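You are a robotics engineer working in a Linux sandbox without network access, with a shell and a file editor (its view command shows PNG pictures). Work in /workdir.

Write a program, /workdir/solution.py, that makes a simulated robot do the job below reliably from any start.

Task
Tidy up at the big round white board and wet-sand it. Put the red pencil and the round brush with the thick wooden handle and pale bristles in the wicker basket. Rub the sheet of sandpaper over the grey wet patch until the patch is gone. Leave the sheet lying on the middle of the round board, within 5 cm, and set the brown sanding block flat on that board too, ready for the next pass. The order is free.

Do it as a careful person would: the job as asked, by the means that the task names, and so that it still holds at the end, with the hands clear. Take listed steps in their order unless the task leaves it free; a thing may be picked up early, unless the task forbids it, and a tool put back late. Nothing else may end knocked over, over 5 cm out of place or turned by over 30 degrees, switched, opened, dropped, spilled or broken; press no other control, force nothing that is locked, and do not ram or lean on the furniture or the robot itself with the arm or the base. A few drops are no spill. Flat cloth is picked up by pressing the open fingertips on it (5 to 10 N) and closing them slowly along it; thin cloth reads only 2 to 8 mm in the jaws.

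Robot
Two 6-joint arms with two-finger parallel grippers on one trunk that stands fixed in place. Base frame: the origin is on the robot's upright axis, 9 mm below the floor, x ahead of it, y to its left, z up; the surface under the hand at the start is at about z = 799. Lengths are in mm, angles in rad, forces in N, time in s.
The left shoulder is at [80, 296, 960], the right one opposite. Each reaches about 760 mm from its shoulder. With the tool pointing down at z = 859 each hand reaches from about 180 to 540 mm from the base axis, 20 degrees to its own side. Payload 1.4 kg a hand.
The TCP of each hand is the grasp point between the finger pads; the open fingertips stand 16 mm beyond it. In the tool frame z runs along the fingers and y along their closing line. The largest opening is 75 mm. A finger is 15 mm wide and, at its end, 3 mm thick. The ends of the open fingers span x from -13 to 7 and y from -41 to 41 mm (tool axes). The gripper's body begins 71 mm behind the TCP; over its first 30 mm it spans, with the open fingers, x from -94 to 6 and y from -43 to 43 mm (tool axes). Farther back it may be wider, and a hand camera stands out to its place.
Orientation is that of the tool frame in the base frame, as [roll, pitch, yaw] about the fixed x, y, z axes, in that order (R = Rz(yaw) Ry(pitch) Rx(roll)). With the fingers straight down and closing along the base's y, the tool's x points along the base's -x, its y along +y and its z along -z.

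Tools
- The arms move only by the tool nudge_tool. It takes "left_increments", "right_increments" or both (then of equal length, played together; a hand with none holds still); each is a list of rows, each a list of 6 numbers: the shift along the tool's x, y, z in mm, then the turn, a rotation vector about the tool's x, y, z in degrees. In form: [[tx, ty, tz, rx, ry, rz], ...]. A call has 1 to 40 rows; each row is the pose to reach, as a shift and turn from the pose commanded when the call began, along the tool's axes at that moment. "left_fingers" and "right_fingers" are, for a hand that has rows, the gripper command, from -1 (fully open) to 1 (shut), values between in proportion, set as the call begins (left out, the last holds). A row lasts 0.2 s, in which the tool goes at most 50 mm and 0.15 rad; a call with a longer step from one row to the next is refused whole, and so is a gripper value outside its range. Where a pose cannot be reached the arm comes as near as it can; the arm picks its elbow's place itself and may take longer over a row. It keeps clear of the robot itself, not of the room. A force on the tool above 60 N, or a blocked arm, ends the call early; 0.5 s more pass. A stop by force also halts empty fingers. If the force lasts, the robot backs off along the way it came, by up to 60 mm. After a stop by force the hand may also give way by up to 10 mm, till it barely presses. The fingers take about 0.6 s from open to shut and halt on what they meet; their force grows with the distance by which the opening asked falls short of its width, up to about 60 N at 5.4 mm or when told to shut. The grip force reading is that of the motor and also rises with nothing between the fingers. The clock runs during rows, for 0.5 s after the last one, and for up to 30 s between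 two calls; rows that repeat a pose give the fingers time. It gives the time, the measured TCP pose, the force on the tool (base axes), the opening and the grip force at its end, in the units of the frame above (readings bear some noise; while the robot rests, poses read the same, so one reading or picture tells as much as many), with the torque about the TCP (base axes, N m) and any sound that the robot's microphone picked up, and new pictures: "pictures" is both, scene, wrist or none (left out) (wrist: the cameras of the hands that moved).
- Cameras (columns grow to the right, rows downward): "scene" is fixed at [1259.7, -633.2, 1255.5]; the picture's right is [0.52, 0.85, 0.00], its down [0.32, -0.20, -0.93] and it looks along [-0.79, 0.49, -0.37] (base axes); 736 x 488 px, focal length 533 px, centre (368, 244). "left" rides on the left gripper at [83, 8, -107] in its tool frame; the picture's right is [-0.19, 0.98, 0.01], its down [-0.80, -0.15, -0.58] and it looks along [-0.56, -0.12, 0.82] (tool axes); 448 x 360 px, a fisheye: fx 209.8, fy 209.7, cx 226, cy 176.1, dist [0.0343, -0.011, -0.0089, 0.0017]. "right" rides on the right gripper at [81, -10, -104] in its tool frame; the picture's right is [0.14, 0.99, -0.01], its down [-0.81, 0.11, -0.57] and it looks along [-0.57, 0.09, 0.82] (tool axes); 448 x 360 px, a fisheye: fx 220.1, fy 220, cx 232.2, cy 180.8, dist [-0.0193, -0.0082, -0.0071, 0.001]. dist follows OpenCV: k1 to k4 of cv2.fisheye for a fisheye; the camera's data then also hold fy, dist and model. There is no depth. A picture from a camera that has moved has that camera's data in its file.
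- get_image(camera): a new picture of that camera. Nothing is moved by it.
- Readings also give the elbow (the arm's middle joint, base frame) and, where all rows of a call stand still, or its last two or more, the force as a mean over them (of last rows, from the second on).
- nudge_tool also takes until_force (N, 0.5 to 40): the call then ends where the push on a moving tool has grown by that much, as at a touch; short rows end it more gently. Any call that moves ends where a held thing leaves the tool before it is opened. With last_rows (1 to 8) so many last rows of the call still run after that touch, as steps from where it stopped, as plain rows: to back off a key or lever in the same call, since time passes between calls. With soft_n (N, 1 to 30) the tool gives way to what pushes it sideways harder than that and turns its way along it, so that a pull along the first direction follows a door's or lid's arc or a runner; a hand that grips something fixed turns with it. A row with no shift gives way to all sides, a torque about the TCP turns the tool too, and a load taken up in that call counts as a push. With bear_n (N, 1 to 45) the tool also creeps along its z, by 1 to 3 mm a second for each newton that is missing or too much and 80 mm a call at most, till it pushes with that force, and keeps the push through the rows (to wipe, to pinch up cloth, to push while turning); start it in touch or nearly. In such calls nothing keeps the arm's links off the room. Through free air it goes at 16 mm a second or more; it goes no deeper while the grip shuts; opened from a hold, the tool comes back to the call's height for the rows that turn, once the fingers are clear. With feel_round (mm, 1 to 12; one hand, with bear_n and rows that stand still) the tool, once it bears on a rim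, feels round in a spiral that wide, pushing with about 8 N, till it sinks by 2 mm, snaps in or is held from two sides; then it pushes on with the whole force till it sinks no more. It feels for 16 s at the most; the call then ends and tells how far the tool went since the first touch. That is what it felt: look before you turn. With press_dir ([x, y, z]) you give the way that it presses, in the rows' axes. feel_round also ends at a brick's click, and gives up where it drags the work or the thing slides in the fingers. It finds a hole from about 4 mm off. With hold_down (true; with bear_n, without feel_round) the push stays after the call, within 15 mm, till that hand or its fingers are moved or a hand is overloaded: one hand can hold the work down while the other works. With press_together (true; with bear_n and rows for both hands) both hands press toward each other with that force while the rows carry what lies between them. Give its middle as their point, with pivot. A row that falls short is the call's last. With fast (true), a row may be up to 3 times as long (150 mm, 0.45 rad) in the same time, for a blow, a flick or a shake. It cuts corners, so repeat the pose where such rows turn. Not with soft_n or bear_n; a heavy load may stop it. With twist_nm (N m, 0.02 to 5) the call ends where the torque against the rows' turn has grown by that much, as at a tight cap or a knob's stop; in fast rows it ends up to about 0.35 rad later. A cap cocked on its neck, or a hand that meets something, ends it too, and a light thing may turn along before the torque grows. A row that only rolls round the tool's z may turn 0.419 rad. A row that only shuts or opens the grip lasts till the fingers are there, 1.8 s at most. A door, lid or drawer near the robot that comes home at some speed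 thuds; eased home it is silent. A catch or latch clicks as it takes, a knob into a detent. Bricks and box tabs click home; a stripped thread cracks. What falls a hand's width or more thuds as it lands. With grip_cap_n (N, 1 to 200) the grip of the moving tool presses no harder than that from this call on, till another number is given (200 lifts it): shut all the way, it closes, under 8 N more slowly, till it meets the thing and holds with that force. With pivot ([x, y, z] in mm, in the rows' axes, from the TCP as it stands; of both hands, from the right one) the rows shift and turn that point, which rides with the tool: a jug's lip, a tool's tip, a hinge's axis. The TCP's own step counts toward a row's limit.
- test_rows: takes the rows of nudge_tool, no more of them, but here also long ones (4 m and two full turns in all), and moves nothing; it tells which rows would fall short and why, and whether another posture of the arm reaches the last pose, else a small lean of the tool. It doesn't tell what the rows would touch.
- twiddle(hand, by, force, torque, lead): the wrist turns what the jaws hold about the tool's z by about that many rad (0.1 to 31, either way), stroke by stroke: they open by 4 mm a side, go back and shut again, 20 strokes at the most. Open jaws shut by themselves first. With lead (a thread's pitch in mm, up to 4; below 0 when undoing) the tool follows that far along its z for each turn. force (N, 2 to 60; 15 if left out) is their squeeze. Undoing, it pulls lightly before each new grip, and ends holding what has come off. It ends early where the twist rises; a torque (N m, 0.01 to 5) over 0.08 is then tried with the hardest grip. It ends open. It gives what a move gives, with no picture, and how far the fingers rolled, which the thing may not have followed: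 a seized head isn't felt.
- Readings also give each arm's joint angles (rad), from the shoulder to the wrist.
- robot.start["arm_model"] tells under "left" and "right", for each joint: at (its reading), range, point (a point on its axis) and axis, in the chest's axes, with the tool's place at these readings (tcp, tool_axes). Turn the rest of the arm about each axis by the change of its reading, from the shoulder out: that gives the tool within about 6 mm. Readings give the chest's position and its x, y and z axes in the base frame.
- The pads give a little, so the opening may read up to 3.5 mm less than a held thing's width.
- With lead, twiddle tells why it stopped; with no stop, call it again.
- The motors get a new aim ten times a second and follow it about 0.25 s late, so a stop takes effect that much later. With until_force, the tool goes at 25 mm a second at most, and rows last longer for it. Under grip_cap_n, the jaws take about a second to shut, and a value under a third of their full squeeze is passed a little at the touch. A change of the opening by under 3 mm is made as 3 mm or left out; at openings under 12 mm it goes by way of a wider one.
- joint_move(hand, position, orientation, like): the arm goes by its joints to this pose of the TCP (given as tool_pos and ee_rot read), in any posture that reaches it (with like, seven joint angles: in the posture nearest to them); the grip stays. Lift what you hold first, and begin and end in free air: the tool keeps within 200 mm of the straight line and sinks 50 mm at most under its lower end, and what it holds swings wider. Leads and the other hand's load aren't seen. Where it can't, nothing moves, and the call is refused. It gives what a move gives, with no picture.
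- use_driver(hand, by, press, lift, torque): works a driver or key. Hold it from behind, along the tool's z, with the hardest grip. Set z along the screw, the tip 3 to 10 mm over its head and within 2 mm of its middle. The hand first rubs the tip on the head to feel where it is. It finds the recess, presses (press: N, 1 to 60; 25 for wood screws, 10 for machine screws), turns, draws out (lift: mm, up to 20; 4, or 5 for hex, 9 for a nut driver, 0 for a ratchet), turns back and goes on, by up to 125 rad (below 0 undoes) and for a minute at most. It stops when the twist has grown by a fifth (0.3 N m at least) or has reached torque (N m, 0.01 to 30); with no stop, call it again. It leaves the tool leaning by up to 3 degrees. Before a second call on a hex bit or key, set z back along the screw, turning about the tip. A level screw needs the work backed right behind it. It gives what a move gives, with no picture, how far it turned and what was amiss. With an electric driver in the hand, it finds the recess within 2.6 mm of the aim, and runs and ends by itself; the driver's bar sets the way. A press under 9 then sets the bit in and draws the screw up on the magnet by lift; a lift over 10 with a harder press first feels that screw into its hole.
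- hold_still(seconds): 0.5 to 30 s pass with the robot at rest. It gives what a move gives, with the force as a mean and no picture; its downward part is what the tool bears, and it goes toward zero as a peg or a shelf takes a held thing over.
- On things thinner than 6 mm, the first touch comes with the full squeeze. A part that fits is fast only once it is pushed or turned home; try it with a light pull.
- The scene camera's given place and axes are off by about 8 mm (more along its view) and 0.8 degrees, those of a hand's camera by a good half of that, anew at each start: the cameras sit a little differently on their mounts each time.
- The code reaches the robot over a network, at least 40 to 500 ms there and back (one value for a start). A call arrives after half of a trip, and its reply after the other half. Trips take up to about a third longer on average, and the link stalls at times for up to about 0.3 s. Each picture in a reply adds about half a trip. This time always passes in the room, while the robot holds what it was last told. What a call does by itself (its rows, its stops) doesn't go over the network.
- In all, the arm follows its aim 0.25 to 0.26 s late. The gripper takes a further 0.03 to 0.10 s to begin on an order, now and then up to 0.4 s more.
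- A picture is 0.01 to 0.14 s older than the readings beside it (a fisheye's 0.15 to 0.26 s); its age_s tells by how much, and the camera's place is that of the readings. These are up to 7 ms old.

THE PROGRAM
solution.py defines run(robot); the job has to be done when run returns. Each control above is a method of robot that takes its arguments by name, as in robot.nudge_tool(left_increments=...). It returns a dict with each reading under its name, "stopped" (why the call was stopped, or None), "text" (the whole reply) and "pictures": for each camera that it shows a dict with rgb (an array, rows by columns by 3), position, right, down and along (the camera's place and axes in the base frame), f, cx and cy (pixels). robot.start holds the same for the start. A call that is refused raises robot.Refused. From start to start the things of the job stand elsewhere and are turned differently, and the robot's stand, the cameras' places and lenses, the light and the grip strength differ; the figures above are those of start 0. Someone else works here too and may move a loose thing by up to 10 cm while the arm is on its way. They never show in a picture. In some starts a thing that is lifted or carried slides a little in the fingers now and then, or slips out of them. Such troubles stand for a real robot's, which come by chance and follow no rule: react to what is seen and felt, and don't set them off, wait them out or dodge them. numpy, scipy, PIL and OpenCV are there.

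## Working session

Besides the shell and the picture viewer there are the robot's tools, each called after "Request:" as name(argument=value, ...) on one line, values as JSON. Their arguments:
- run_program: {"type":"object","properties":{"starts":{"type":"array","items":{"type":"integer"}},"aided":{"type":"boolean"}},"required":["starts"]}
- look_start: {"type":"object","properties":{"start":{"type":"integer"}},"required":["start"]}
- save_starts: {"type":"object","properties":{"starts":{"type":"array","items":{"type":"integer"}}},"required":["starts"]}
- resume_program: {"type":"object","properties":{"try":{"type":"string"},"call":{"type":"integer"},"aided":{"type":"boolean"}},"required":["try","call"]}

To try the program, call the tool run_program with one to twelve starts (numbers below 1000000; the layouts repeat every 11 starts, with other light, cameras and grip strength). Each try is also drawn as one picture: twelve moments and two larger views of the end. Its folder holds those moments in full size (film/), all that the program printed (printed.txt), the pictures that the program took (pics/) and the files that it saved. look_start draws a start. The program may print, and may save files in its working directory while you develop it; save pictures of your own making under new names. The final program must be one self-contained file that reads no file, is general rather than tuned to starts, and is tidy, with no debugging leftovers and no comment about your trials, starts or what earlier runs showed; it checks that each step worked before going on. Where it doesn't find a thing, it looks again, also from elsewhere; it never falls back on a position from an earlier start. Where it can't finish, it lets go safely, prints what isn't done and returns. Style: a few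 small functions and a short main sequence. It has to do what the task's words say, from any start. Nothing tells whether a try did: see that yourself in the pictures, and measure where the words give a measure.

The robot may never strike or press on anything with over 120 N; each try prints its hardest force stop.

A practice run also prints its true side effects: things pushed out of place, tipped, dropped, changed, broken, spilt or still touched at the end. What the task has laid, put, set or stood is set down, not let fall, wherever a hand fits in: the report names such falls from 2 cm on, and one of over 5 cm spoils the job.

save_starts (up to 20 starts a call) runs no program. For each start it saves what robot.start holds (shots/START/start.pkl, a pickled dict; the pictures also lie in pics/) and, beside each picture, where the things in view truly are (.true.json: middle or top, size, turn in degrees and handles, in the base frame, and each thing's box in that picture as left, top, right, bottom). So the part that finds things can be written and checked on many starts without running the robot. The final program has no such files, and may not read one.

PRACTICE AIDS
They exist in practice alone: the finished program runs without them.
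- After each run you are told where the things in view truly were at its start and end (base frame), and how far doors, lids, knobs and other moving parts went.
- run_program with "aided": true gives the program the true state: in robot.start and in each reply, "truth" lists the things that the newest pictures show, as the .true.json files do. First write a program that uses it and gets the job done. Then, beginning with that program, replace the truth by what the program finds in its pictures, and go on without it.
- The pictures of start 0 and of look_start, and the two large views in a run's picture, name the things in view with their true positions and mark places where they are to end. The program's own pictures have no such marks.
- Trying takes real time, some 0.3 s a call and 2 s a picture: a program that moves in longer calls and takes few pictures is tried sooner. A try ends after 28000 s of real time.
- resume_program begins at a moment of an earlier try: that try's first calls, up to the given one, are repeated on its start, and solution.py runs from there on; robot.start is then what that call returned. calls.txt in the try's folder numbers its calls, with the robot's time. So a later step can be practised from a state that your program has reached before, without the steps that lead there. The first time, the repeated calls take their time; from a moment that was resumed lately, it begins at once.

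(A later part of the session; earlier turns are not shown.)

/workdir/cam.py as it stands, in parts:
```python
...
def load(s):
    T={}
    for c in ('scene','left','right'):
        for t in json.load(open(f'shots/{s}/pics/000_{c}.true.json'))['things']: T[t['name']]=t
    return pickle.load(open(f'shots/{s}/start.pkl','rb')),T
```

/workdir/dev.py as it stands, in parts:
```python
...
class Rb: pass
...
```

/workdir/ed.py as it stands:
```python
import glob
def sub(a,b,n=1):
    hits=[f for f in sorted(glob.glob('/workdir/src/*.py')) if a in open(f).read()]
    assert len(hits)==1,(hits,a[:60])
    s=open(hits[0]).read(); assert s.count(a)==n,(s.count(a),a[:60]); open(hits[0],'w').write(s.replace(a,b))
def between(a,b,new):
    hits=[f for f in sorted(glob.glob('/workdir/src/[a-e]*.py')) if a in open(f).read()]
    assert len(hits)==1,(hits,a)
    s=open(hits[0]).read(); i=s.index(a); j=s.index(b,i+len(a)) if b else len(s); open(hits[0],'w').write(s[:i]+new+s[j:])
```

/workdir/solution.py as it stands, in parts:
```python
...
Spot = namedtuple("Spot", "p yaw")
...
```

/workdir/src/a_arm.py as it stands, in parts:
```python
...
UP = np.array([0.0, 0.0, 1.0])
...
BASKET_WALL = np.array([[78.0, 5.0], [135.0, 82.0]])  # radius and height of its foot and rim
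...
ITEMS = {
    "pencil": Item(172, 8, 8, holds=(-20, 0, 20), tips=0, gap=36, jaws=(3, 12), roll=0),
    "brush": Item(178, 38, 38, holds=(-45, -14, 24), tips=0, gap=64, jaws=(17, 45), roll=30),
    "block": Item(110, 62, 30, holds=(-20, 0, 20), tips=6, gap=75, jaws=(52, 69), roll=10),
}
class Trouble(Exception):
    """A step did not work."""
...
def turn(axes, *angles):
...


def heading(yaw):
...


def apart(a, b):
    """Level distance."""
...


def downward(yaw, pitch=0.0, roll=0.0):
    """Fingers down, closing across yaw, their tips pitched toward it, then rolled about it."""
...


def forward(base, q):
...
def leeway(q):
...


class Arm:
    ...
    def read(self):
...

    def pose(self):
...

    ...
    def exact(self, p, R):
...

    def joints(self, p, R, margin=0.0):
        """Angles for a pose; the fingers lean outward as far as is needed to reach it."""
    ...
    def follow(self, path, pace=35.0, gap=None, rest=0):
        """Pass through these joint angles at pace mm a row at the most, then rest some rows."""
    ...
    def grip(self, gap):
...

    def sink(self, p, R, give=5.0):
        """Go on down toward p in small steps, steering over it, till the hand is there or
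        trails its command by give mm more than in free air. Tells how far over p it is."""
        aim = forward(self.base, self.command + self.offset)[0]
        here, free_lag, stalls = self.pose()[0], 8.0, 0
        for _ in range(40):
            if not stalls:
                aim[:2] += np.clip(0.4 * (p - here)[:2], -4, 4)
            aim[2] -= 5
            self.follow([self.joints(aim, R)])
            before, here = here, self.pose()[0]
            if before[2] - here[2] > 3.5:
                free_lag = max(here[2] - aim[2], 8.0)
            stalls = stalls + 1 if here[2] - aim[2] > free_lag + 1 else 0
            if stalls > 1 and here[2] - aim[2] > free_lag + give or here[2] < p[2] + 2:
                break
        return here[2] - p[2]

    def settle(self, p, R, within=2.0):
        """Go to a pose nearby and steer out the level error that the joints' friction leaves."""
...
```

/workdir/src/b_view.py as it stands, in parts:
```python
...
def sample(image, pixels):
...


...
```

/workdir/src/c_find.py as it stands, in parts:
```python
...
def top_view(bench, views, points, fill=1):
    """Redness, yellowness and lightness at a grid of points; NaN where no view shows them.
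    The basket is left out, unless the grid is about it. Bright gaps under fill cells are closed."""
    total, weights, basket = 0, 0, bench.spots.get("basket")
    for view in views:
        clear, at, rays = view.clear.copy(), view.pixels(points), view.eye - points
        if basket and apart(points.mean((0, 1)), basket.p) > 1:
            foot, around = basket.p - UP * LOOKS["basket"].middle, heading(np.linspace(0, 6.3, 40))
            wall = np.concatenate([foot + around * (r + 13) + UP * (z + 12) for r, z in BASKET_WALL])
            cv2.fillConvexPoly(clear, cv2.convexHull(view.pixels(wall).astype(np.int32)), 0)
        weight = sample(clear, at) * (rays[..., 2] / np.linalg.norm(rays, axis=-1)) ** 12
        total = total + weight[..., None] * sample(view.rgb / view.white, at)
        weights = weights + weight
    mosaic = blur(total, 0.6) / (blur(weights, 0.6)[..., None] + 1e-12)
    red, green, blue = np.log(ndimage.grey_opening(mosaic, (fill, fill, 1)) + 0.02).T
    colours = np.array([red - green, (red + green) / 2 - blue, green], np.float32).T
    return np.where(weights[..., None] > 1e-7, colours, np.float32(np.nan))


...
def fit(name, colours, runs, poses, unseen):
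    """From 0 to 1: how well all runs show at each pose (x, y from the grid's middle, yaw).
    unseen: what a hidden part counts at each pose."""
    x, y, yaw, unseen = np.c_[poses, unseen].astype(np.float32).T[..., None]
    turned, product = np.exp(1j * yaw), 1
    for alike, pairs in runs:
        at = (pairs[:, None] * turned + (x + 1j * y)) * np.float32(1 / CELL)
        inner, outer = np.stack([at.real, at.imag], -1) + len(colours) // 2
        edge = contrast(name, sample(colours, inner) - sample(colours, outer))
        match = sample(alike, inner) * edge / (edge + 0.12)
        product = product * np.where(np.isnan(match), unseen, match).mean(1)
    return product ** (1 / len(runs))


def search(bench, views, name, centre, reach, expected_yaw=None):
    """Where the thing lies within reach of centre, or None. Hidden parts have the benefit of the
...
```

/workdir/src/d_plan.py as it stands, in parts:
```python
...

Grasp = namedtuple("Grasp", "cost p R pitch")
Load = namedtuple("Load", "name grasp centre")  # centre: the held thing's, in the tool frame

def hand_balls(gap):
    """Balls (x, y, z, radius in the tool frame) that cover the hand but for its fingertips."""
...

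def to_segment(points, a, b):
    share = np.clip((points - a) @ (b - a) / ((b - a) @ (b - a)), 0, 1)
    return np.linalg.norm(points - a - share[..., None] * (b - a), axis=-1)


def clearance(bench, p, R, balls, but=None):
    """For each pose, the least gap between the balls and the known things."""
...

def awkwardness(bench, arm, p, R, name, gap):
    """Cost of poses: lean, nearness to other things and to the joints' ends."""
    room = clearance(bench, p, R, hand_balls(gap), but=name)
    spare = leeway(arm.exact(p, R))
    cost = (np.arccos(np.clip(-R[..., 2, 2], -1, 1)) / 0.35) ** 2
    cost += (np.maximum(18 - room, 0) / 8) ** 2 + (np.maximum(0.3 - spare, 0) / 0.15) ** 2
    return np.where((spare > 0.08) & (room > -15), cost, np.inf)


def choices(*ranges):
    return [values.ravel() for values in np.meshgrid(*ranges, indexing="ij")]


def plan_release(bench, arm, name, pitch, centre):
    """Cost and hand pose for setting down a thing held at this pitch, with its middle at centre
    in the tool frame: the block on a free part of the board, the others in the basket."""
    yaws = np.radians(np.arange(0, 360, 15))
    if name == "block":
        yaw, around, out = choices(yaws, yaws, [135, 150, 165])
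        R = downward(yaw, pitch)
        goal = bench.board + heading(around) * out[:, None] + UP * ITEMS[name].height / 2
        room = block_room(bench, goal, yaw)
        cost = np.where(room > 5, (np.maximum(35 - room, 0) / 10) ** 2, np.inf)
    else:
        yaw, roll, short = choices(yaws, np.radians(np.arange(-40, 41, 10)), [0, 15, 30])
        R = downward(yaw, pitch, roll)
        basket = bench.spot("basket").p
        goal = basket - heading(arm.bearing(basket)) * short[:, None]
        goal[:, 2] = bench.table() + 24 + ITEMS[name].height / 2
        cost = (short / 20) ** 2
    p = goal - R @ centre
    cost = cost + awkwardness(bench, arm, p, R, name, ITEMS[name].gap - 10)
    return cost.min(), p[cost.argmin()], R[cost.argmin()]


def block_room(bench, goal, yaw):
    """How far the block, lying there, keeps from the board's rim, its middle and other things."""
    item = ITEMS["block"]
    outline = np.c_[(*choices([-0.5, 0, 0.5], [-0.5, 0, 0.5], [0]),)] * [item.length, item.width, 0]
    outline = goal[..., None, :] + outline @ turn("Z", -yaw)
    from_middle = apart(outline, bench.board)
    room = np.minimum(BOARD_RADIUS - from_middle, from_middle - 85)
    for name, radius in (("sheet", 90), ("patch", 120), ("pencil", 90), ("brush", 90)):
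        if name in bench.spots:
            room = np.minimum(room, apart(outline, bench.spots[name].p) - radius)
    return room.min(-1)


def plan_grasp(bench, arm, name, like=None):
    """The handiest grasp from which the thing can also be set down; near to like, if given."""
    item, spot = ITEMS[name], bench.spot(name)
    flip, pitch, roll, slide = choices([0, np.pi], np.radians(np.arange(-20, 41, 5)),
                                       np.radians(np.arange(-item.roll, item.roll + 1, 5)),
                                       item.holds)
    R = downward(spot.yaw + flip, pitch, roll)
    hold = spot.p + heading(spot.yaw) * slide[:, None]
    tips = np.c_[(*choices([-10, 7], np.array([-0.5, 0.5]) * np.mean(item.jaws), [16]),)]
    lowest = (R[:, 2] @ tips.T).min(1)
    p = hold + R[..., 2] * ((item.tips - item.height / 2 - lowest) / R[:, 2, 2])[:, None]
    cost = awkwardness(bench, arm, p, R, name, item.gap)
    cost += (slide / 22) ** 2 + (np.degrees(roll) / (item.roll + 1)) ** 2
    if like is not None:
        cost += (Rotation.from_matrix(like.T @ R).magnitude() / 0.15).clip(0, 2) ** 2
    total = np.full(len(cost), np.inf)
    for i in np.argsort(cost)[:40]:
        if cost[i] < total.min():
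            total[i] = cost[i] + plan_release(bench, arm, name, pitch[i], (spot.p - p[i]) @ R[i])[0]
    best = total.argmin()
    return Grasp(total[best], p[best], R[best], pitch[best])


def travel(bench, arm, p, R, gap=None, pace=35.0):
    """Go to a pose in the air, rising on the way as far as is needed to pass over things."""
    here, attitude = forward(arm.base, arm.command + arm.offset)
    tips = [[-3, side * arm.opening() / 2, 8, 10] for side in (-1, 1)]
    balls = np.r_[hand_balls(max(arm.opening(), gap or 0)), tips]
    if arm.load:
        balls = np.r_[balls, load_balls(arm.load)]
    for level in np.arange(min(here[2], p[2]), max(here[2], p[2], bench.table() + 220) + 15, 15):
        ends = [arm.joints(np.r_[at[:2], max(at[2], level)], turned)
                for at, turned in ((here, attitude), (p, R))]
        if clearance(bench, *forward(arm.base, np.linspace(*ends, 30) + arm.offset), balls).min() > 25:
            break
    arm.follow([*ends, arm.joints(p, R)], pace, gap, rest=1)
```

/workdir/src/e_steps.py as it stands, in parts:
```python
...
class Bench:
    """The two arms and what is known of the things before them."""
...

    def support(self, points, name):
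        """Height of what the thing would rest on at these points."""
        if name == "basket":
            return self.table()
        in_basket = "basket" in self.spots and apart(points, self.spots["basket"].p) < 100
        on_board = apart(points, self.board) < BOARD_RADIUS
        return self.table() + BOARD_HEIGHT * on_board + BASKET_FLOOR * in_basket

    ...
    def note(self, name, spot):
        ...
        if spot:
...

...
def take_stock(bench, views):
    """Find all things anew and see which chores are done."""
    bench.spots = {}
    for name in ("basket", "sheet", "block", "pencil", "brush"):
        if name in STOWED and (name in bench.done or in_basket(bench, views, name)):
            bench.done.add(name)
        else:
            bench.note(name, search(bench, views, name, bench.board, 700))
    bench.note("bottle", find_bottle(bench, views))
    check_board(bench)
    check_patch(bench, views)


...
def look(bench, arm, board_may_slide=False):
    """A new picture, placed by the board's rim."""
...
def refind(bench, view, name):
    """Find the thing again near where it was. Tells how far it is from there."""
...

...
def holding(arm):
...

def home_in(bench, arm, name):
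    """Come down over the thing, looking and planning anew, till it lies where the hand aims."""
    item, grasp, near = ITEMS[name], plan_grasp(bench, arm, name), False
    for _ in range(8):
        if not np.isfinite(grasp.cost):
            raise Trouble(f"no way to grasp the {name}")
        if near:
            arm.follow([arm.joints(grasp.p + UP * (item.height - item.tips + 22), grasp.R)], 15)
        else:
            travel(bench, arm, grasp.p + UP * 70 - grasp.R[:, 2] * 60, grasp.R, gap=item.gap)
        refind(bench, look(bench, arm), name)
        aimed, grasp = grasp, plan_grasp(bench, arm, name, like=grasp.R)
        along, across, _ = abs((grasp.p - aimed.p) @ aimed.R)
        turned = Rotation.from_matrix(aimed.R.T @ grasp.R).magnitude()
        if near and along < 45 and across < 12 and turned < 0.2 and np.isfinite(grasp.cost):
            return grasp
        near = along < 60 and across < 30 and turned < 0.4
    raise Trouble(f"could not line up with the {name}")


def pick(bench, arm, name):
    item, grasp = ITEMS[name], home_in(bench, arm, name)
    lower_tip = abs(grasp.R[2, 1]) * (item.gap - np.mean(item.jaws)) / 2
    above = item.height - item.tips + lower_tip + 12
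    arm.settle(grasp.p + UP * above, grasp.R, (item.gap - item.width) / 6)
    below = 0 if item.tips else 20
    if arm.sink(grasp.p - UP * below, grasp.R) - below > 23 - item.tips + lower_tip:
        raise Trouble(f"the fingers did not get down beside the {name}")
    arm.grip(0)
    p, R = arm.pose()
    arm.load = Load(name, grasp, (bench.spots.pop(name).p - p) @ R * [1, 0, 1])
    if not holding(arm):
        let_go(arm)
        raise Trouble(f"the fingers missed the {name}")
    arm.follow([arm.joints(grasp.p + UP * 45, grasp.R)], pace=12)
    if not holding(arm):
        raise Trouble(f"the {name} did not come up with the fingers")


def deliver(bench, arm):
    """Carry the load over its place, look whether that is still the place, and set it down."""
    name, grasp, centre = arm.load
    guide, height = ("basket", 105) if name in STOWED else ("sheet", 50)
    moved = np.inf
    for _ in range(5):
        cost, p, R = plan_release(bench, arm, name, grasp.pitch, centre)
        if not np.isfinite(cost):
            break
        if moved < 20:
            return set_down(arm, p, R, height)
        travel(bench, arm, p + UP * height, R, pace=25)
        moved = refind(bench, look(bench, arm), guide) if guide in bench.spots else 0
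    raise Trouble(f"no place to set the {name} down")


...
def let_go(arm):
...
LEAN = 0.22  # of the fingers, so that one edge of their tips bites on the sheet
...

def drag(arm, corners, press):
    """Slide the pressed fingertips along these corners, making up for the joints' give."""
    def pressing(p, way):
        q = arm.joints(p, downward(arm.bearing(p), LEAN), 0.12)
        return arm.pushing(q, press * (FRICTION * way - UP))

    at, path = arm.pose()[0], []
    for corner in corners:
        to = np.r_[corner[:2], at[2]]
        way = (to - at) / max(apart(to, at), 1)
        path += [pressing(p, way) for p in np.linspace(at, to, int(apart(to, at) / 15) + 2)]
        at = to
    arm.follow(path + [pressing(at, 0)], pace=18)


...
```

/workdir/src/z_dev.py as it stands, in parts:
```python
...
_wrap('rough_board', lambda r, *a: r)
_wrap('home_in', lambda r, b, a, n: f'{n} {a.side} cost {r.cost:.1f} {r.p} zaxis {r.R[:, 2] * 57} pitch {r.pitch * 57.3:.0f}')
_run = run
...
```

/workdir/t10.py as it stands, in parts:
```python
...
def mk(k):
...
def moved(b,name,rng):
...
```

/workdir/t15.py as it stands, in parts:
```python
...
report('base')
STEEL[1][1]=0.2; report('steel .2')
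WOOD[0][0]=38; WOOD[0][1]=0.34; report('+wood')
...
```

View /workdir/my/a.png

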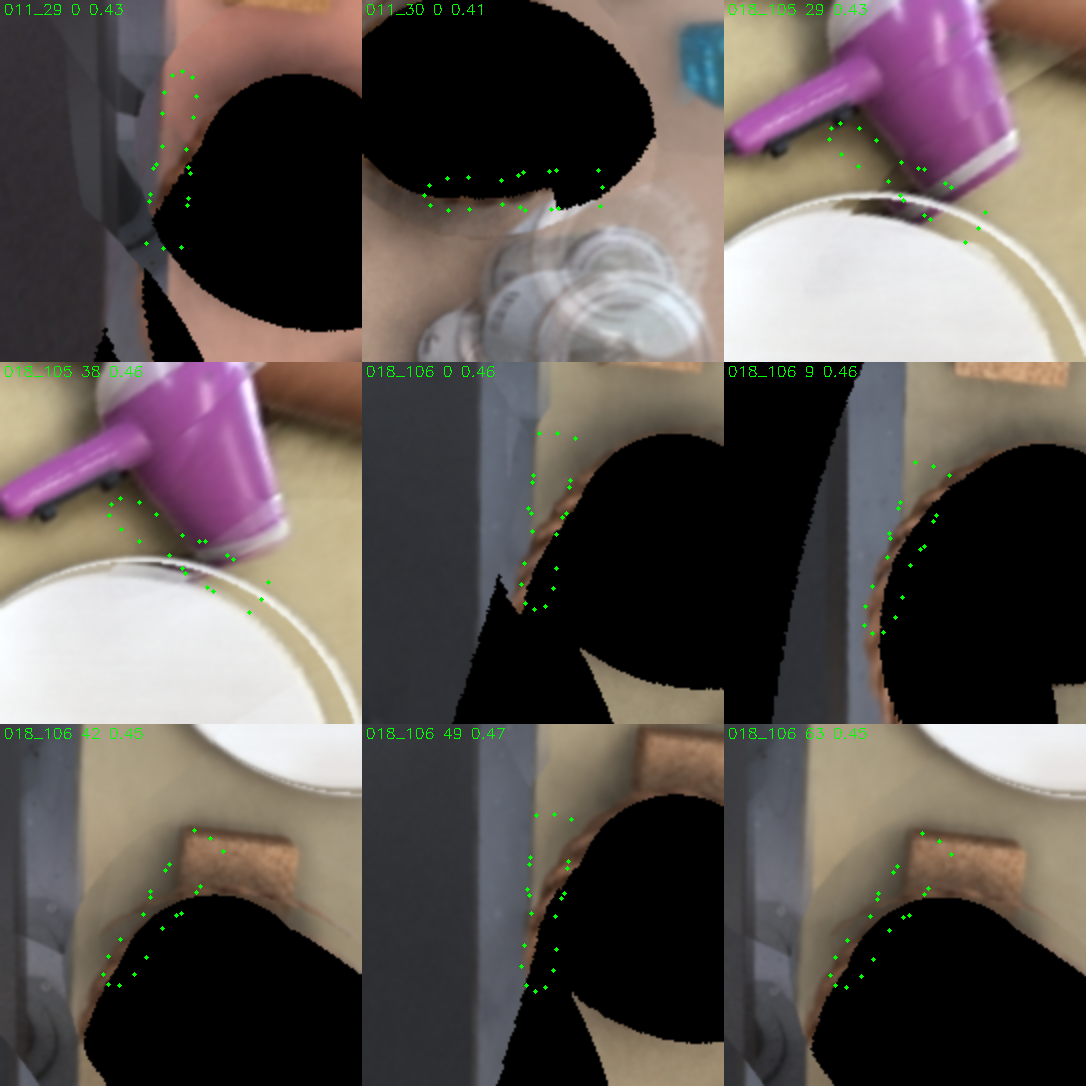

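```bash
cd /workdir; python3 - <<'EOF'
from ed import *
sub("wall = np.concatenate([foot + around * (r + 13) + UP * (z + 12) for r, z in BASKET_WALL])","wall = np.vstack([foot + around * r * 1.14 + UP * (z + 8) for r, z in BASKET_WALL])")
sub("""        match = sample(alike, inner) * edge / (edge + 0.12)
        product = product * np.where(np.isnan(match), unseen, match).mean(1)
""","""        sharpness = np.where(np.isnan(edge), unseen, edge / (edge + 0.12))
        product = product * (np.fmin(sample(alike, inner), 1) * sharpness).mean(1)
""")
EOF
python3 t13.py; python3 - <<'EOF'
s=open('/workdir/t15.py').read(); exec(s[:s.index("STEEL[1][1]=0.2")])
EOF
```

```text
base                         T 0.50 0.51 0.55 0.56 0.56 | I 0.62 0.63 0.64 0.67 0.68 | F 0.46 0.43 0.43 0.43 0.42 | far 0.61 0.52 0.51 0.50 0.49
```

```bash
cd /workdir; grep -h "search.*reach 140" runs/0{08,09,10,11,13,18}_*/out.txt /dev/null -H | grep -v sheet | grep -v basket| awk '{print}' | python3 -c "
import sys,re
for l in sys.stdin:
    m=re.search(r'from centre \[ *(\S+) +(\S+) *\]',l)
    if not m or (float(m[1])**2+float(m[2])**2)**.5>35: print(l.strip()[5:])
"; grep -n "" runs/018_start106/out.txt | sed -n '/search block v3[0-9]/,+3p' | cut -c1-200 | head -40; grep -n "" runs/018_start106/calls.txt | sed -n '150,175p' | cut -c1-140
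```

```text
010_start7/out.txt:# search pencil v8 reach 140 fit 0.63 [ 468.4 -136.1  821.6] 25 from centre [-34.7 -15.9]
010_start7/out.txt:# search pencil v9 reach 140 fit 0.83 [ 500.  -120.8  821.6] 24 from centre [31.6 15.3]
010_start7/out.txt:# search pencil v12 reach 140 fit 0.65 [ 509.7 -114.9  821.6] 25 from centre [38.8 19.7]
010_start7/out.txt:# search pencil v24 reach 140 fit 0.65 [ 509.7 -115.   825.4] 24 from centre [39.1 20. ]
010_start7/out.txt:# search pencil v26 reach 140 fit 0.64 [ 467.2 -136.3  825.4] 25 from centre [-32.5 -15. ]
010_start7/out.txt:# search pencil v27 reach 140 fit 0.83 [ 499.4 -120.9  825.4] 24 from centre [32.2 15.3]
010_start7/out.txt:# search pencil v38 reach 140 fit 0.63 [ 471.  -136.   822.6] 23 from centre [-31.9 -15.6]
010_start7/out.txt:# search pencil v41 reach 140 fit 0.63 [ 512.  -116.   822.6] 25 from centre [40.9 18.4]
010_start7/out.txt:# search pencil v43 reach 140 fit 0.64 [ 466.3 -135.7  822.6] 23 from centre [-35.6 -15. ]
010_start7/out.txt:# search pencil v44 reach 140 fit 0.83 [ 498.8 -121.   822.6] 24 from centre [32.5 14.7]
010_start7/out.txt:# search pencil v54 reach 140 fit 0.65 [ 513.4 -114.1  824.2] 24 from centre [41.6 20.9]
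010_start7/out.txt:# search pencil v56 reach 140 fit 0.63 [ 470.  -135.3  824.2] 23 from centre [-31.9 -15.6]
010_start7/out.txt:# search pencil v59 reach 140 fit 0.65 [ 510.9 -115.6  824.2] 26 from centre [40.6 19.1]
010_start7/out.txt:# search brush v67 reach 140 fit 0.39 NONE
011_start22/out.txt:# search brush v12 reach 140 fit 0.39 NONE
011_start31/out.txt:# search pencil v8 reach 140 fit 0.51 [ 560.1 -164.9  819.8] 9 from centre [  8.8 -61.9]
013_start31/out.txt:# search pencil v8 reach 140 fit 0.53 [618.3 -88.3 819.8] 4 from centre [67.2 14.7]
018_start102/out.txt:# search block v30 reach 140 fit 0.46 [348.  -97.1 803.8] 3 from centre [84.1 -3.1]
018_start104/out.txt:# search brush v12 reach 140 fit 0.39 NONE
018_start106/out.txt:# search block v39 reach 140 fit 0.45 [362.3   6.4 809.3] 6 from centre [49.7 53.8]
235:# search block v38 reach 140 fit 0.66 [312.6 -47.3 809.3] 6 from centre [4.4 3.4]
236:  r do_chores/carry/pick/home_in t277 [292.8 -51.7 873.4] e [2.2 0.3 5.4] F [0.6, -0.7, 2.1] w 74.8 
237:  r do_chores/carry/pick/home_in/look/snap t278 [293.  -51.9 873.5] e [2.4 0.1 5.5] F [0.9, -0.8, 2.3] w 74.8 
238:# fit_rim v39 [ 0.3  1.2 -2.1  6.   0.3  1. ] [ 482.2 -304.1  819.3] shift [0.2 2.1 1.1]
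239:# search block v39 reach 140 fit 0.45 [362.3   6.4 809.3] 6 from centre [49.7 53.8]
240:  r do_chores/carry/pick/home_in/travel t281 [370.2  -3.7 953.9] e [-0.7  1.6  3.7] F [-4.7, -3.0, -1.7] w 74.8 
241:  r do_chores/carry/pick/home_in/look/snap t282 [370.2  -3.7 953.9] e [-0.7  1.6  3.7] F [-4.2, -2.8, -2.2] w 74.8 
242:# fit_rim v40 [ 0.2  1.2 -2.2  6.1  0.3  1.2] [ 482.2 -304.1  819.3] shift [-0.1  2.   2.1]
150:150 269.9 s nudge_tool
151:151 270.7 s nudge_tool
152:152 274.6 s nudge_tool
153:153 275.4 s nudge_tool
154:154 277.4 s nudge_tool
155:155 278.3 s nudge_tool
156:156 280.8 s nudge_tool
157:157 281.6 s nudge_tool
158:158 283.6 s nudge_tool
159:159 284.4 s nudge_tool
160:160 285.5 s nudge_tool
161:161 286.3 s nudge_tool
162:162 287.1 s nudge_tool
163:163 287.9 s nudge_tool
164:164 288.7 s nudge_tool
165:165 289.5 s nudge_tool
166:166 290.4 s nudge_tool
167:167 292.2 s nudge_tool
168:168 296.0 s nudge_tool
169:169 299.4 s nudge_tool
170:170 300.2 s nudge_tool
171:171 302.2 s nudge_tool
172:172 303.0 s nudge_tool
173:173 305.3 s nudge_tool
174:174 306.5 s nudge_tool
175:175 307.3 s nudge_tool
```

```bash
cd /workdir; cat > t17.py <<'EOF'
__name__='x'; exec(open('t10.py').read())
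def best_room(b,arm,name,item,pitches=np.arange(-20,41,10)):
    spot=b.spot(name)
    flip, pitch, roll, slide = choices([0, np.pi], np.radians(pitches), np.radians(np.arange(-item.roll, item.roll + 1, 5)), item.holds)
    R = downward(spot.yaw + flip, pitch, roll)
    hold = spot.p + heading(spot.yaw) * slide[:, None]
    tips = np.c_[(*choices([-10, 7], np.array([-0.5, 0.5]) * np.mean(item.jaws), [16]),)]
    lowest = (R[:, 2] @ tips.T).min(1)
    p = hold + R[..., 2] * ((item.tips - item.height / 2 - lowest) / R[:, 2, 2])[:, None]
    way=turn('ZX',spot.yaw+flip,roll)[...,2]/np.cos(roll)[:,None]
    balls=np.r_[hand_balls(item.gap)]
    room=np.min([clearance(b,p+way*h,R,balls,but=name) for h in (0,30,60)],0)
    ok=leeway(arm.exact(p,R))>0.08
    return np.where(ok,room,-99).max()
K=['18_22','18_100','18_101','18_102','18_103','18_104','18_105','18_106','11_30','11_31','10_10']
B=[mk(k) for k in K]
for b in B:
    for a in b.arms: a.robot=None
pickle.dump([(b.board,{k:tuple(v) for k,v in b.spots.items()},b.right.offset,b.right.reply) for b in B],open('my/benches.pkl','wb'))
br,bl=ITEMS['brush'],ITEMS['block']
VAR={'brush':{'now':br,'roll40':br._replace(roll=40),'gap50':br._replace(roll=40,gap=50),'ends':br._replace(roll=40,gap=50,holds=(-65,-45,-14,24)),'ends2':br._replace(roll=40,gap=50,holds=(-65,-45,-14,24,60)),'press':br._replace(roll=40,gap=0,jaws=(0,0),tips=34,holds=(-60,0,60))},
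     'block':{'now':bl,'ends':bl._replace(holds=(-38,-20,0,20,38),roll=15),'press':bl._replace(tips=28,gap=0,jaws=(0,0),roll=35)}}
rng=np.random.default_rng(0)
for name in VAR:
    A=[]
    for b in B:
        S=dict(b.spots)
        for i in range(20):
            b.spots=dict(S); b.spots.pop('pencil')
            if name=='block': b.spots.pop('brush')
            b.spots[name]=moved(b,name,rng)
            A.append([apart(b.spots[name].p,b.spots['basket'].p),apart(b.spots[name].p,b.spots['bottle'].p),b.spots[name].p[0]]+[max(best_room(b,a,name,it) for a in b.arms) for it in VAR[name].values()])
        b.spots=S
    A=np.array(A); print(name,list(VAR[name]))
    for t in (5,0,-5,-10): print('  room <',t,(A[:,3:]<t).mean(0)*100)
    print(A[A[:,3]<0][np.argsort(A[A[:,3]<0][:,0])][::2].round())
EOF
time python3 t17.py
```

```text
brush ['now', 'roll40', 'gap50', 'ends', 'ends2', 'press']
  room < 5 [22.3 16.8 12.7  9.5  8.2  0. ]
  room < 0 [17.7 11.8 10.5  7.3  5.   0. ]
  room < -5 [12.3  7.7  6.8  4.5  1.8  0. ]
  room < -10 [9.5 5.  4.1 3.2 0.9 0. ]
[[140. 165. 540.  -3.  -3.  -3.   3.   3.  32.]
 [147. 167. 542.  -3.  -3.  -3.  11.  11.  40.]
 [149. 198. 531.  -3.  -3.  -3.   3.   3.  34.]
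 [152. 154. 556. -12. -11. -11. -11. -11.  24.]
 [155. 135. 535. -12. -12. -12. -12.  -5.  28.]
 [166. 104. 587. -14. -14. -13.  -5.  -5.  28.]
 [167. 126. 538.  -3.  -3.  -2.  13.  13.  50.]
 [171. 110. 588. -13. -13.  -7.  -5.  -5.  31.]
 [174. 160. 568.  -9.  -9.  -4.   1.   1.  28.]
 [176. 119. 546.  -1.  -1.   5.  14.  14.  53.]
 [186.  75. 610. -15. -15. -13.  -7.   6.  36.]
 [192. 119. 598. -10. -10.  -6.  -6.  -5.  28.]
 [295. 146. 670.  -4.   6.  10.  12.  12.  44.]
 [303. 125. 688. -99.   3.   8.  10.  10.  48.]
 [304. 144. 695. -99.   6.  10.  10.  10.  52.]
 [306. 190. 676.  -4.   6.  10.  10.  10.  50.]
 [313. 180. 689. -99.   6.  10.  10.  10.  50.]
 [321. 148. 661. -10.   6.  10.  10.  10.  50.]
 [339. 180. 701. -99.   6.  10.  10.  10.  39.]
 [356. 184. 720. -99.  -7.  -7.   5.   5.  36.]]
block ['now', 'ends', 'press']
  room < 5 [20.  11.8  0. ]
  room < 0 [14.1  5.9  0. ]
  room < -5 [12.3  3.6  0. ]
  room < -10 [8.6 0.  0. ]
[[144. 318. 346. -12. -10.  32.]
 [147. 295. 412. -10.  -8.  39.]
 [151. 297. 413. -10.  -4.  41.]
 [154. 369. 338.  -5.   7.  43.]
 [155. 369. 301.  -3.  12.  45.]
 [157. 309. 343. -10.  -6.  42.]
 [159. 307. 406.  -7.   4.  43.]
 [161. 354. 323. -11.   2.  45.]
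 [162. 324. 346. -13.  -5.  44.]
 [164. 314. 359. -14.  -3.  44.]
 [164. 302. 431. -10.   5.  38.]
 [165. 356. 322.  -7.   5.  46.]
 [166. 312. 444.  -4.   8.  44.]
 [170. 329. 326.  -5.   8.  47.]
 [172. 336. 358. -12.   0.  45.]
 [174. 320. 371.  -8.   9.  46.]]
real	0m50.456s
user	0m47.516s
sys	0m0.865s
```

```bash
cd /workdir; cp -r src src_v18b; cat > /tmp/e.py <<'EOF'
import sys; sys.path.insert(0,'/workdir')
from ed import *
sub('jaws=(17, 45), roll=30)','jaws=(17, 45), roll=40)')
between('    def sink(self','            self.follow([self.joints(aim, R)])\n            before','''    def sink(self, p, R, way=UP, give=5.0):
        """Go on down toward p in small steps, steering onto the line that leaves p this way, till
        the hand is there or trails its command by give mm more than in free air. Tells how far
        over p it is."""
        aim = forward(self.base, self.command + self.offset)[0]
        here, free_lag, stalls = self.pose()[0], 8.0, 0
        for _ in range(40):
            if not stalls:
                aim += np.clip(0.4 * (p + way * (here - p)[2] - here), -4, 4)
            aim -= 5 * (UP if stalls else way)
''')
sub('''Grasp = namedtuple("Grasp", "cost p R pitch")
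''','''# way: the line along which the hand comes and goes, per mm of height; item: how the fingers take
# hold; draw: None, or the shift by which they only draw the thing along.
Grasp = namedtuple("Grasp", "cost p R pitch way item draw")
''')
between('def awkwardness','def choices','''def awkwardness(bench, arm, path, R, name, gap):
    """Cost of poses at the end of a path: lean, nearness to other things and to the joints' ends."""
    room = clearance(bench, np.array(path), R, hand_balls(gap), but=name).min(0)
    spare = leeway(arm.exact(path[-1], R))
    faults = [np.arccos(np.clip(-R[..., 2, 2], -1, 1)) / 0.35, (18 - room) / 8, (4 - room) / 2,
              (0.3 - spare) / 0.15]
    return np.where((spare > 0.08) & (room > -15), (np.maximum(faults, 0) ** 2).sum(0), np.inf)


''')
sub('awkwardness(bench, arm, p, R, name, ITEMS[name].gap - 10)','awkwardness(bench, arm, [p], R, name, ITEMS[name].gap - 10)')
sub('''def to_segment(''','''def footprint(name):
    """Points over the thing's length and width, as balls of no size."""
    along, across = choices(np.linspace(-0.5, 0.5, 7), [-0.5, 0, 0.5])
    return np.c_[along * ITEMS[name].length, across * ITEMS[name].width, np.zeros((len(along), 2))]


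def to_segment(''')
sub('''    item = ITEMS["block"]
    outline = np.c_[(*choices([-0.5, 0, 0.5], [-0.5, 0, 0.5], [0]),)] * [item.length, item.width, 0]
    outline = goal[..., None, :] + outline @ turn("Z", -yaw)
''','''    outline = goal[..., None, :] + footprint("block")[:, :3] @ turn("Z", -yaw)
''')
between('def plan_grasp','def travel','''def plan_hold(bench, arm, name, item, spot, like=None):
    """The handiest hold on the thing at this spot from which it can also be set down; turned
    nearly as like, if that is given."""
    flip, pitch, roll, slide = choices([0, np.pi], np.radians(np.arange(-20, 41, 5)),
                                       np.radians(np.arange(-item.roll, item.roll + 1, 5)),
                                       item.holds)
    R = downward(spot.yaw + flip, pitch, roll)
    way = UP + heading(spot.yaw + flip - np.pi / 2) * np.tan(roll)[:, None]
    hold = spot.p + heading(spot.yaw) * slide[:, None]
    tips = np.c_[(*choices([-10, 7], np.array([-0.5, 0.5]) * np.mean(item.jaws), [16]),)]
    lowest = (R[:, 2] @ tips.T).min(1)
    p = hold + R[..., 2] * ((item.tips - item.height / 2 - lowest) / R[:, 2, 2])[:, None]
    cost = awkwardness(bench, arm, [p + 110 * way, p + 45 * way, p], R, name, item.gap)
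    cost += (slide / 22) ** 2 + (np.degrees(roll) / (item.roll + 1)) ** 2
    if item.gap > item.width:
        beside = hold + np.multiply.outer([-1, 1], R[..., 1]) * (item.gap / 2 + 8)
        on_the_board = bench.support(beside, name).max(0) > spot.p[2]
        lifted = spot.p + 45 * way + 22 * UP
        under_a_rim = clearance(bench, lifted, turn("Z", spot.yaw), footprint(name), but=name) < 3
        cost += 12 * (on_the_board | under_a_rim)
    if like is not None:
        cost += (Rotation.from_matrix(like.T @ R).magnitude() / 0.15).clip(0, 2) ** 2
    total = np.full(len(cost), np.inf)
    for i in np.argsort(cost)[:40]:
        if cost[i] < total.min():
            total[i] = cost[i] + plan_release(bench, arm, name, pitch[i], (spot.p - p[i]) @ R[i])[0]
    best = total.argmin()
    return Grasp(total[best], p[best], R[best], pitch[best], way[best], item, None)


def plan_grasp(bench, arm, name, like=None):
    """The handiest grasp or, where the thing lies cramped, a hold on its back by which to draw it
    into the open."""
    item, (p, yaw) = ITEMS[name], bench.spot(name)
    grasp = plan_hold(bench, arm, name, item, Spot(p, yaw), like)
    on_top = item._replace(tips=item.height - 6, gap=item.width / 2, jaws=item.width / 2, roll=20)
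    hold = plan_hold(bench, arm, name, on_top, Spot(p, yaw), like)
    for length, bearing in zip(*choices([40, 70], np.radians(np.arange(0, 360, 20)))):
        there = p + length * heading(bearing)
        cost = hold.cost + 4 + (apart(there, bench.middle()) - apart(p, bench.middle())) / 40
        if cost < grasp.cost and clearance(bench, there, turn("Z", yaw), footprint(name), name) > 3:
            cost += plan_hold(bench, arm, name, item, Spot(there, yaw)).cost
            grasp = hold._replace(cost=cost, draw=there - p) if cost < grasp.cost else grasp
    return grasp


''')
sub('''    def support(self, points, name):''','''    def middle(self):
        """The middle of the work place, between the board and the basket."""
        return (self.board + self.spots["basket"].p) / 2 if "basket" in self.spots else self.board

    def support(self, points, name):''')
sub('''    for name in ("basket", "sheet", "block", "pencil", "brush"):
''','''    bench.note("basket", search(bench, views, "basket", bench.board, 700))
    for name in ("sheet", *ITEMS):
''')
sub('bench.note(name, search(bench, views, name, bench.board, 700))','bench.note(name, search(bench, views, name, bench.middle(), 520))')
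between('def home_in','def deliver','''def home_in(bench, arm, name):
    """Come down over the thing, looking and planning anew, till it lies where the hand aims."""
    grasp, near = plan_grasp(bench, arm, name), False
    for _ in range(8):
        cost, p, R, _, way, item, _ = grasp
        if not np.isfinite(cost):
            raise Trouble(f"no way to grasp the {name}")
        if near:
            arm.follow([arm.joints(p + way * (item.height - item.tips + 22), R)], 15, item.gap)
        else:
            travel(bench, arm, p + way * 70 - R[:, 2] * 60, R, gap=ITEMS[name].gap)
        refind(bench, look(bench, arm), name)
        grasp = plan_grasp(bench, arm, name, like=R)
        along, across, _ = abs((grasp.p - p) @ R)
        turned = Rotation.from_matrix(R.T @ grasp.R).magnitude()
        same_hold = grasp.item == item and np.isfinite(grasp.cost)
        if near and same_hold and along < 45 and across < 12 and turned < 0.2:
            return grasp
        near = along < 60 and across < 30 and turned < 0.4
    raise Trouble(f"could not line up with the {name}")


def draw_out(bench, arm, name, hold):
    """Set the fingertips on the thing's back and draw it along."""
    arm.settle(hold.p + hold.way * 22, hold.R, 3)
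    if arm.sink(hold.p - hold.way * 15, hold.R, hold.way, give=3) > 35:
        raise Trouble(f"the fingers did not get on the {name}")
    drag(arm, [arm.pose()[0] + hold.draw], 3.0, hold.R)
    arm.follow([arm.joints(arm.pose()[0] + hold.way * 60, hold.R)], pace=12)
    p, yaw = bench.spot(name)
    bench.note(name, Spot(p + hold.draw, yaw))


def pick(bench, arm, name, grasp):
    _, p, R, _, way, item, _ = grasp
    lower_tip = abs(R[2, 1]) * (item.gap - np.mean(item.jaws)) / 2
    above = item.height - item.tips + lower_tip + 12
    arm.settle(p + way * above, R, (item.gap - item.width) / 6)
    below = 0 if item.tips else 20
    if arm.sink(p - way * below, R, way) - below > 23 - item.tips + lower_tip:
        raise Trouble(f"the fingers did not get down beside the {name}")
    arm.grip(0)
    here, attitude = arm.pose()
    arm.load = Load(name, grasp, (bench.spots.pop(name).p - here) @ attitude * [1, 0, 1])
    if not holding(arm):
        let_go(arm)
        raise Trouble(f"the fingers missed the {name}")
    arm.follow([arm.joints(p + way * 45, R)], pace=12)
    if not holding(arm):
        raise Trouble(f"the {name} did not come up with the fingers")


def fetch(bench, arm, name):
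    """Pick the thing up, after drawing it into the open if need be."""
    for _ in range(3):
        grasp = home_in(bench, arm, name)
        if grasp.draw is None:
            return pick(bench, arm, name, grasp)
        draw_out(bench, arm, name, grasp)
    raise Trouble(f"the {name} still lies cramped")


''')
sub('''    pick(bench, arm, name)
    spot''','''    fetch(bench, arm, name)
    spot''')
sub('''def drag(arm, corners, press):''','''def drag(arm, corners, press, R=None):''')
sub('''q = arm.joints(p, downward(arm.bearing(p), LEAN), 0.12)''','''q = arm.joints(p, downward(arm.bearing(p), LEAN), 0.12) if R is None else arm.joints(p, R)''')
sub("pitch {r.pitch * 57.3:.0f}')","pitch {r.pitch * 57.3:.0f} draw {r.draw}')")
EOF
python3 /tmp/e.py
cat > t18.py <<'EOF'
__name__='x'; exec(open('t10.py').read())
def benches():
    for board,spots,off,start in pickle.load(open('my/benches.pkl','rb')):
        rb=Rb(); rb.start=start; b=Bench(rb); b.board=board; b.right.offset=off; b.spots={n:(Disc if n=='patch' else Spot)(*s) for n,s in spots.items()}; yield b
rng=np.random.default_rng(0); A={n:[] for n in ITEMS}
for b in benches():
    S=dict(b.spots)
    for name in ITEMS:
        for i in range(int(sys.argv[1])):
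            b.spots=dict(S)
            if name!='pencil': b.spots.pop('pencil')
            if name=='block': b.spots.pop('brush'); b.spots.pop('patch'); b.spots['sheet']=Spot(b.board,0)
            if i: b.spots[name]=moved(b,name,rng)
            t=time.time(); G=[plan_grasp(b,a,name) for a in b.arms]; j=int(G[1].cost+3<G[0].cost); g=G[j]; t=time.time()-t; s=b.spots[name]
            g0=plan_hold(b,b.arms[j],name,ITEMS[name],s)
            room=lambda g:min(clearance(b,g.p+g.way*h,g.R,hand_balls(g.item.gap),but=name) for h in (0,20,45,70,110))
            A[name].append((i,j,g0.cost,room(g0),g.cost,room(g),np.degrees(np.arctan(apart(g.way,0))),np.degrees(g.pitch),*(g.draw[:2] if g.draw is not None else (0,0)),apart(s.p,b.spots['basket'].p),apart(s.p,b.spots['bottle'].p),apart(s.p,b.board),*s.p[:2],t))
print('i arm cost0 room0 cost room roll pitch draw_x draw_y d_basket d_bottle d_board x y t')
for n,a in A.items():
    a=np.array(a); print(n,'unmoved'); print(a[a[:,0]==0]); m=a[a[:,0]>0]; k=(abs(m[:,8:10]).sum(1)>0)|(m[:,4]>11); print('moved',len(m),k.sum()); print(m[k].round())
EOF
time python3 t18.py 6
```

```text
i arm cost0 room0 cost room roll pitch draw_x draw_y d_basket d_bottle d_board x y t
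pencil unmoved
[[   0.     0.     2.1   23.3    2.1   23.3    0.    10.     0.     0.   312.4  318.   190.3  544.2 -106.8    0.6]
 [   0.     0.     2.3   23.5    2.3   23.5    0.    15.     0.     0.   354.4  368.7  145.8  498.5 -598.6    0.1]
 [   0.     0.     2.6   23.3    2.6   23.3    0.    10.     0.     0.   343.1  352.5  173.3  547.4 -140.2    0.4]
 [   0.     0.     0.    22.     0.    22.     0.     0.     0.     0.   351.4  349.1  162.1  464.9 -208.7    0.4]
 [   0.     0.     0.2   22.     0.2   22.     0.     0.     0.     0.   346.8  334.6  171.9  502.9 -186.7    0.5]
 [   0.     0.     0.2   22.     0.2   22.     0.     0.     0.     0.   327.1  360.8  149.6  511.6 -239.9    0.1]
 [   0.     0.     1.1   22.8    1.1   22.8    0.     5.     0.     0.   356.4  345.4  169.1  515.3 -149.2    0.3]
 [   0.     0.     0.4   22.8    0.4   22.8    0.     5.     0.     0.   315.8  330.7  182.5  489.4 -123.5    0.2]
 [   0.     0.     0.    22.     0.    22.     0.     0.     0.     0.   342.8  349.2  170.   460.3 -382.7    0. ]
 [   0.     0.     4.9   23.5    4.9   23.5    0.    15.     0.     0.   347.2  375.6  144.   553.5 -100.5    0.9]
 [   0.     0.     0.2   22.     0.2   22.     0.     0.     0.     0.   348.6  356.   155.3  483.2 -214.4    0.2]]
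moved 55 0
[]
brush unmoved
[[   0.     1.    17.1    8.1   10.7   23.1   15.    10.    40.     0.   202.6  167.6  351.3  556.5   53.7    2.1]
 [   0.     0.     0.9   17.     0.9   17.     0.    10.     0.     0.   221.2  241.1  293.1  516.7 -452.2    0.1]
 [   0.     1.     3.9   11.5    3.9   11.5   25.   -10.     0.     0.   266.9  182.   333.2  622.1   13.3    0.2]
 [   0.     0.     2.    19.4    2.    19.4   10.    10.     0.     0.   250.   156.2  351.   543.4  -32.1    0.4]
 [   0.     0.     2.4   17.4    2.4   17.4   15.    15.     0.     0.   258.7  160.9  344.9  568.5  -25.1    0.2]
 [   0.     0.     8.1   15.3    8.1   15.3   10.    25.     0.     0.   215.   134.9  372.6  608.9  -35.1    1. ]
 [   0.     1.     4.8    7.7    4.8    7.7   25.     0.     0.     0.   233.5  130.8  383.8  585.8   58.1    0.6]
 [   0.     0.     3.2   17.4    3.2   17.4   15.    15.     0.     0.   259.   175.9  331.5  555.2   16.7    0.2]
 [   0.     0.     0.4   22.     0.4   22.     0.     0.     0.     0.   271.3  175.5  331.4  565.5 -242.8    0.1]
 [   0.     1.     2.4   10.8    2.4   10.8   20.     0.     0.     0.   236.3  166.   346.6  617.2   99.7    0.4]
 [   0.     0.     2.4   14.8    2.4   14.8   10.    15.     0.     0.   234.9  164.3  346.6  560.7  -37.2    0.2]]
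moved 55 18
[[   1.    0.   90.  -21.   27.    4.   10.   40.   35.  -61.  155.  135.  418.  535.  121.    2.]
 [   5.    1.   43.  -19.   12.    3.    5.   10.   12.  -69.  185.  100.  432.  568.  134.    2.]
 [   3.    0.    8.    3.    6.   14.   15.   -5.   54.  -45.  157.  276.  336.  442. -408.    0.]
 [   4.    0.    8.    5.    5.   22.    0.   10.  -54.  -45.  214.  155.  364.  582. -395.    1.]
 [   2.    0.   15.    6.   15.    6.   35.   30.    0.    0.  340.  185.  341.  698.   -3.    0.]
 [   4.    1.   19.    6.   19.    6.   35.    5.    0.    0.  283.  125.  388.  668.   59.    0.]
 [   3.    0.   37.   -2.   11.   12.    0.   25.   12.  -69.  158.  141.  422.  488.   51.    2.]
 [   4.    0.    8.   16.    7.   20.   10.   10.  -12.  -69.  200.  129.  398.  520.   22.    3.]
 [   5.    0.   18.    9.    9.   47.   20.   25.  -66.  -24.  287.  120.  384.  616.   -1.    1.]
 [   3.    0.   77.  -11.   22.   13.    5.   35.   12.  -69.  150.  134.  413.  563.   19.    1.]
 [   5.    0.   35.   -4.   15.   15.    5.   20.   12.  -69.  165.  144.  388.  567.   -7.    2.]
 [   2.    0.   18.   19.   11.   18.   15.   10.   31.  -26.  215.  185.  348.  538.   28.    4.]
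 [   4.    0.   18.   21.   10.   25.   10.   15.   31.  -26.  201.  199.  347.  518.   29.    3.]
 [   1.    1.   18.   -4.   10.    7.    5.  -10.   -7.  -39.  175.  189.  359.  555.  115.    2.]
 [   4.    1.   25.   -4.    9.    7.    5.  -10.   31.  -26.  172.  203.  351.  544.  106.    2.]
 [   1.    0.   10.   12.    9.   11.    5.   20.   12.  -69.  173.  151.  391.  526.   18.    3.]
 [   3.    0.   18.    9.    9.   52.   20.   25.  -66.  -24.  291.  131.  381.  635.  -32.    1.]
 [   5.    0.   22.   -1.   15.   11.   10.   30.   12.  -69.  185.  100.  440.  562.   60.    2.]]
block unmoved
[[   0.     0.     2.5   11.7    2.5   11.7   10.    10.     0.     0.   209.8  385.4  312.5  345.1  -43.7    1.5]
 [   0.     0.     2.    15.4    2.    15.4   10.    10.     0.     0.   211.6  389.8  327.8  333.5 -445.1    0.3]
 [   0.     0.     0.4   15.7    0.4   15.7    0.     0.     0.     0.   223.9  388.3  319.1  378.3  -48.3    1.5]
 [   0.     0.     0.4   20.7    0.4   20.7    0.     0.     0.     0.   232.8  407.5  331.4  263.   -94.9    1.5]
 [   0.     0.     1.3   12.2    1.3   12.2    5.     5.     0.     0.   214.4  382.7  312.5  318.3  -80.2    1.5]
 [   0.     0.     3.    13.9    3.    13.9   10.    10.     0.     0.   201.6  388.6  315.1  342.2 -108.6    1.5]
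 [   0.     0.     1.5   13.     1.5   13.     5.    10.     0.     0.   231.9  412.1  356.3  301.   -30.1    1.5]
 [   0.     0.     2.3   11.     2.3   11.    10.     5.     0.     0.   204.7  395.3  305.3  308.8  -51.6    1.4]
 [   0.     0.     1.5   16.8    1.5   16.8   10.     0.     0.     0.   212.7  372.9  325.2  313.5 -255.2    1. ]
 [   0.     0.     1.9   15.3    1.9   15.3    5.    15.     0.     0.   220.   409.3  323.6  359.7    2.6    1.4]
 [   0.     0.     0.4   17.9    0.4   17.9    0.     0.     0.     0.   229.7  390.1  301.7  316.6  -98.1    1.5]]
moved 55 15
[[   1.    0.   81.  -10.    9.   13.   20.    5.  -35.  -61.  164.  295.  317.  424.    2.   11.]
 [   2.    0.   19.    9.    7.   12.   10.   10.   35.  -61.  171.  383.  370.  316.    6.    7.]
 [   4.    0.   16.   12.    5.   18.   10.   10.   35.  -61.  194.  408.  370.  296.  -10.    6.]
 [   5.    0.   41.   -3.    9.   14.   20.    5.  -35.  -61.  165.  307.  318.  412.   -1.   12.]
 [   1.    0.   29.   -3.    7.   17.   10.    0.   66.  -24.  184.  304.  309.  426. -437.    2.]
 [   5.    0.   82.  -11.    7.   12.   15.    0.  -54.  -45.  171.  305.  323.  417. -423.    2.]
 [   2.    0.   80.  -10.    8.    9.   20.    5.   12.  -69.  156.  331.  365.  316.  -30.   14.]
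 [   3.    0.   47.   -5.    6.   12.   15.   -5.   66.  -24.  168.  304.  329.  384.  -37.   12.]
 [   5.    0.   18.    7.    6.   17.   10.   -5.   31.  -26.  178.  292.  318.  402.  -44.   13.]
 [   2.    0.   66.  -10.    7.   14.   15.    0.  -54.  -45.  173.  328.  308.  368.  -18.   10.]
 [   5.    0.   17.   16.    5.   17.   15.   10.   35.  -61.  177.  421.  376.  252.   -5.    6.]
 [   2.    0.   22.    3.    7.   15.   15.   10.   12.  -69.  165.  363.  354.  380.   55.   15.]
 [   4.    0.   21.    6.    7.   15.   15.   10.   35.  -61.  166.  370.  359.  371.   55.   16.]
 [   3.    0.   18.    7.    5.   17.    5.  -10.   12.  -69.  170.  379.  379.  294.  -23.   15.]
 [   4.    0.   19.   -0.    5.   16.   10.    0.    7.  -39.  183.  343.  326.  348.  -59.   13.]]
real	5m28.811s
user	5m2.095s
sys	0m22.112s
```

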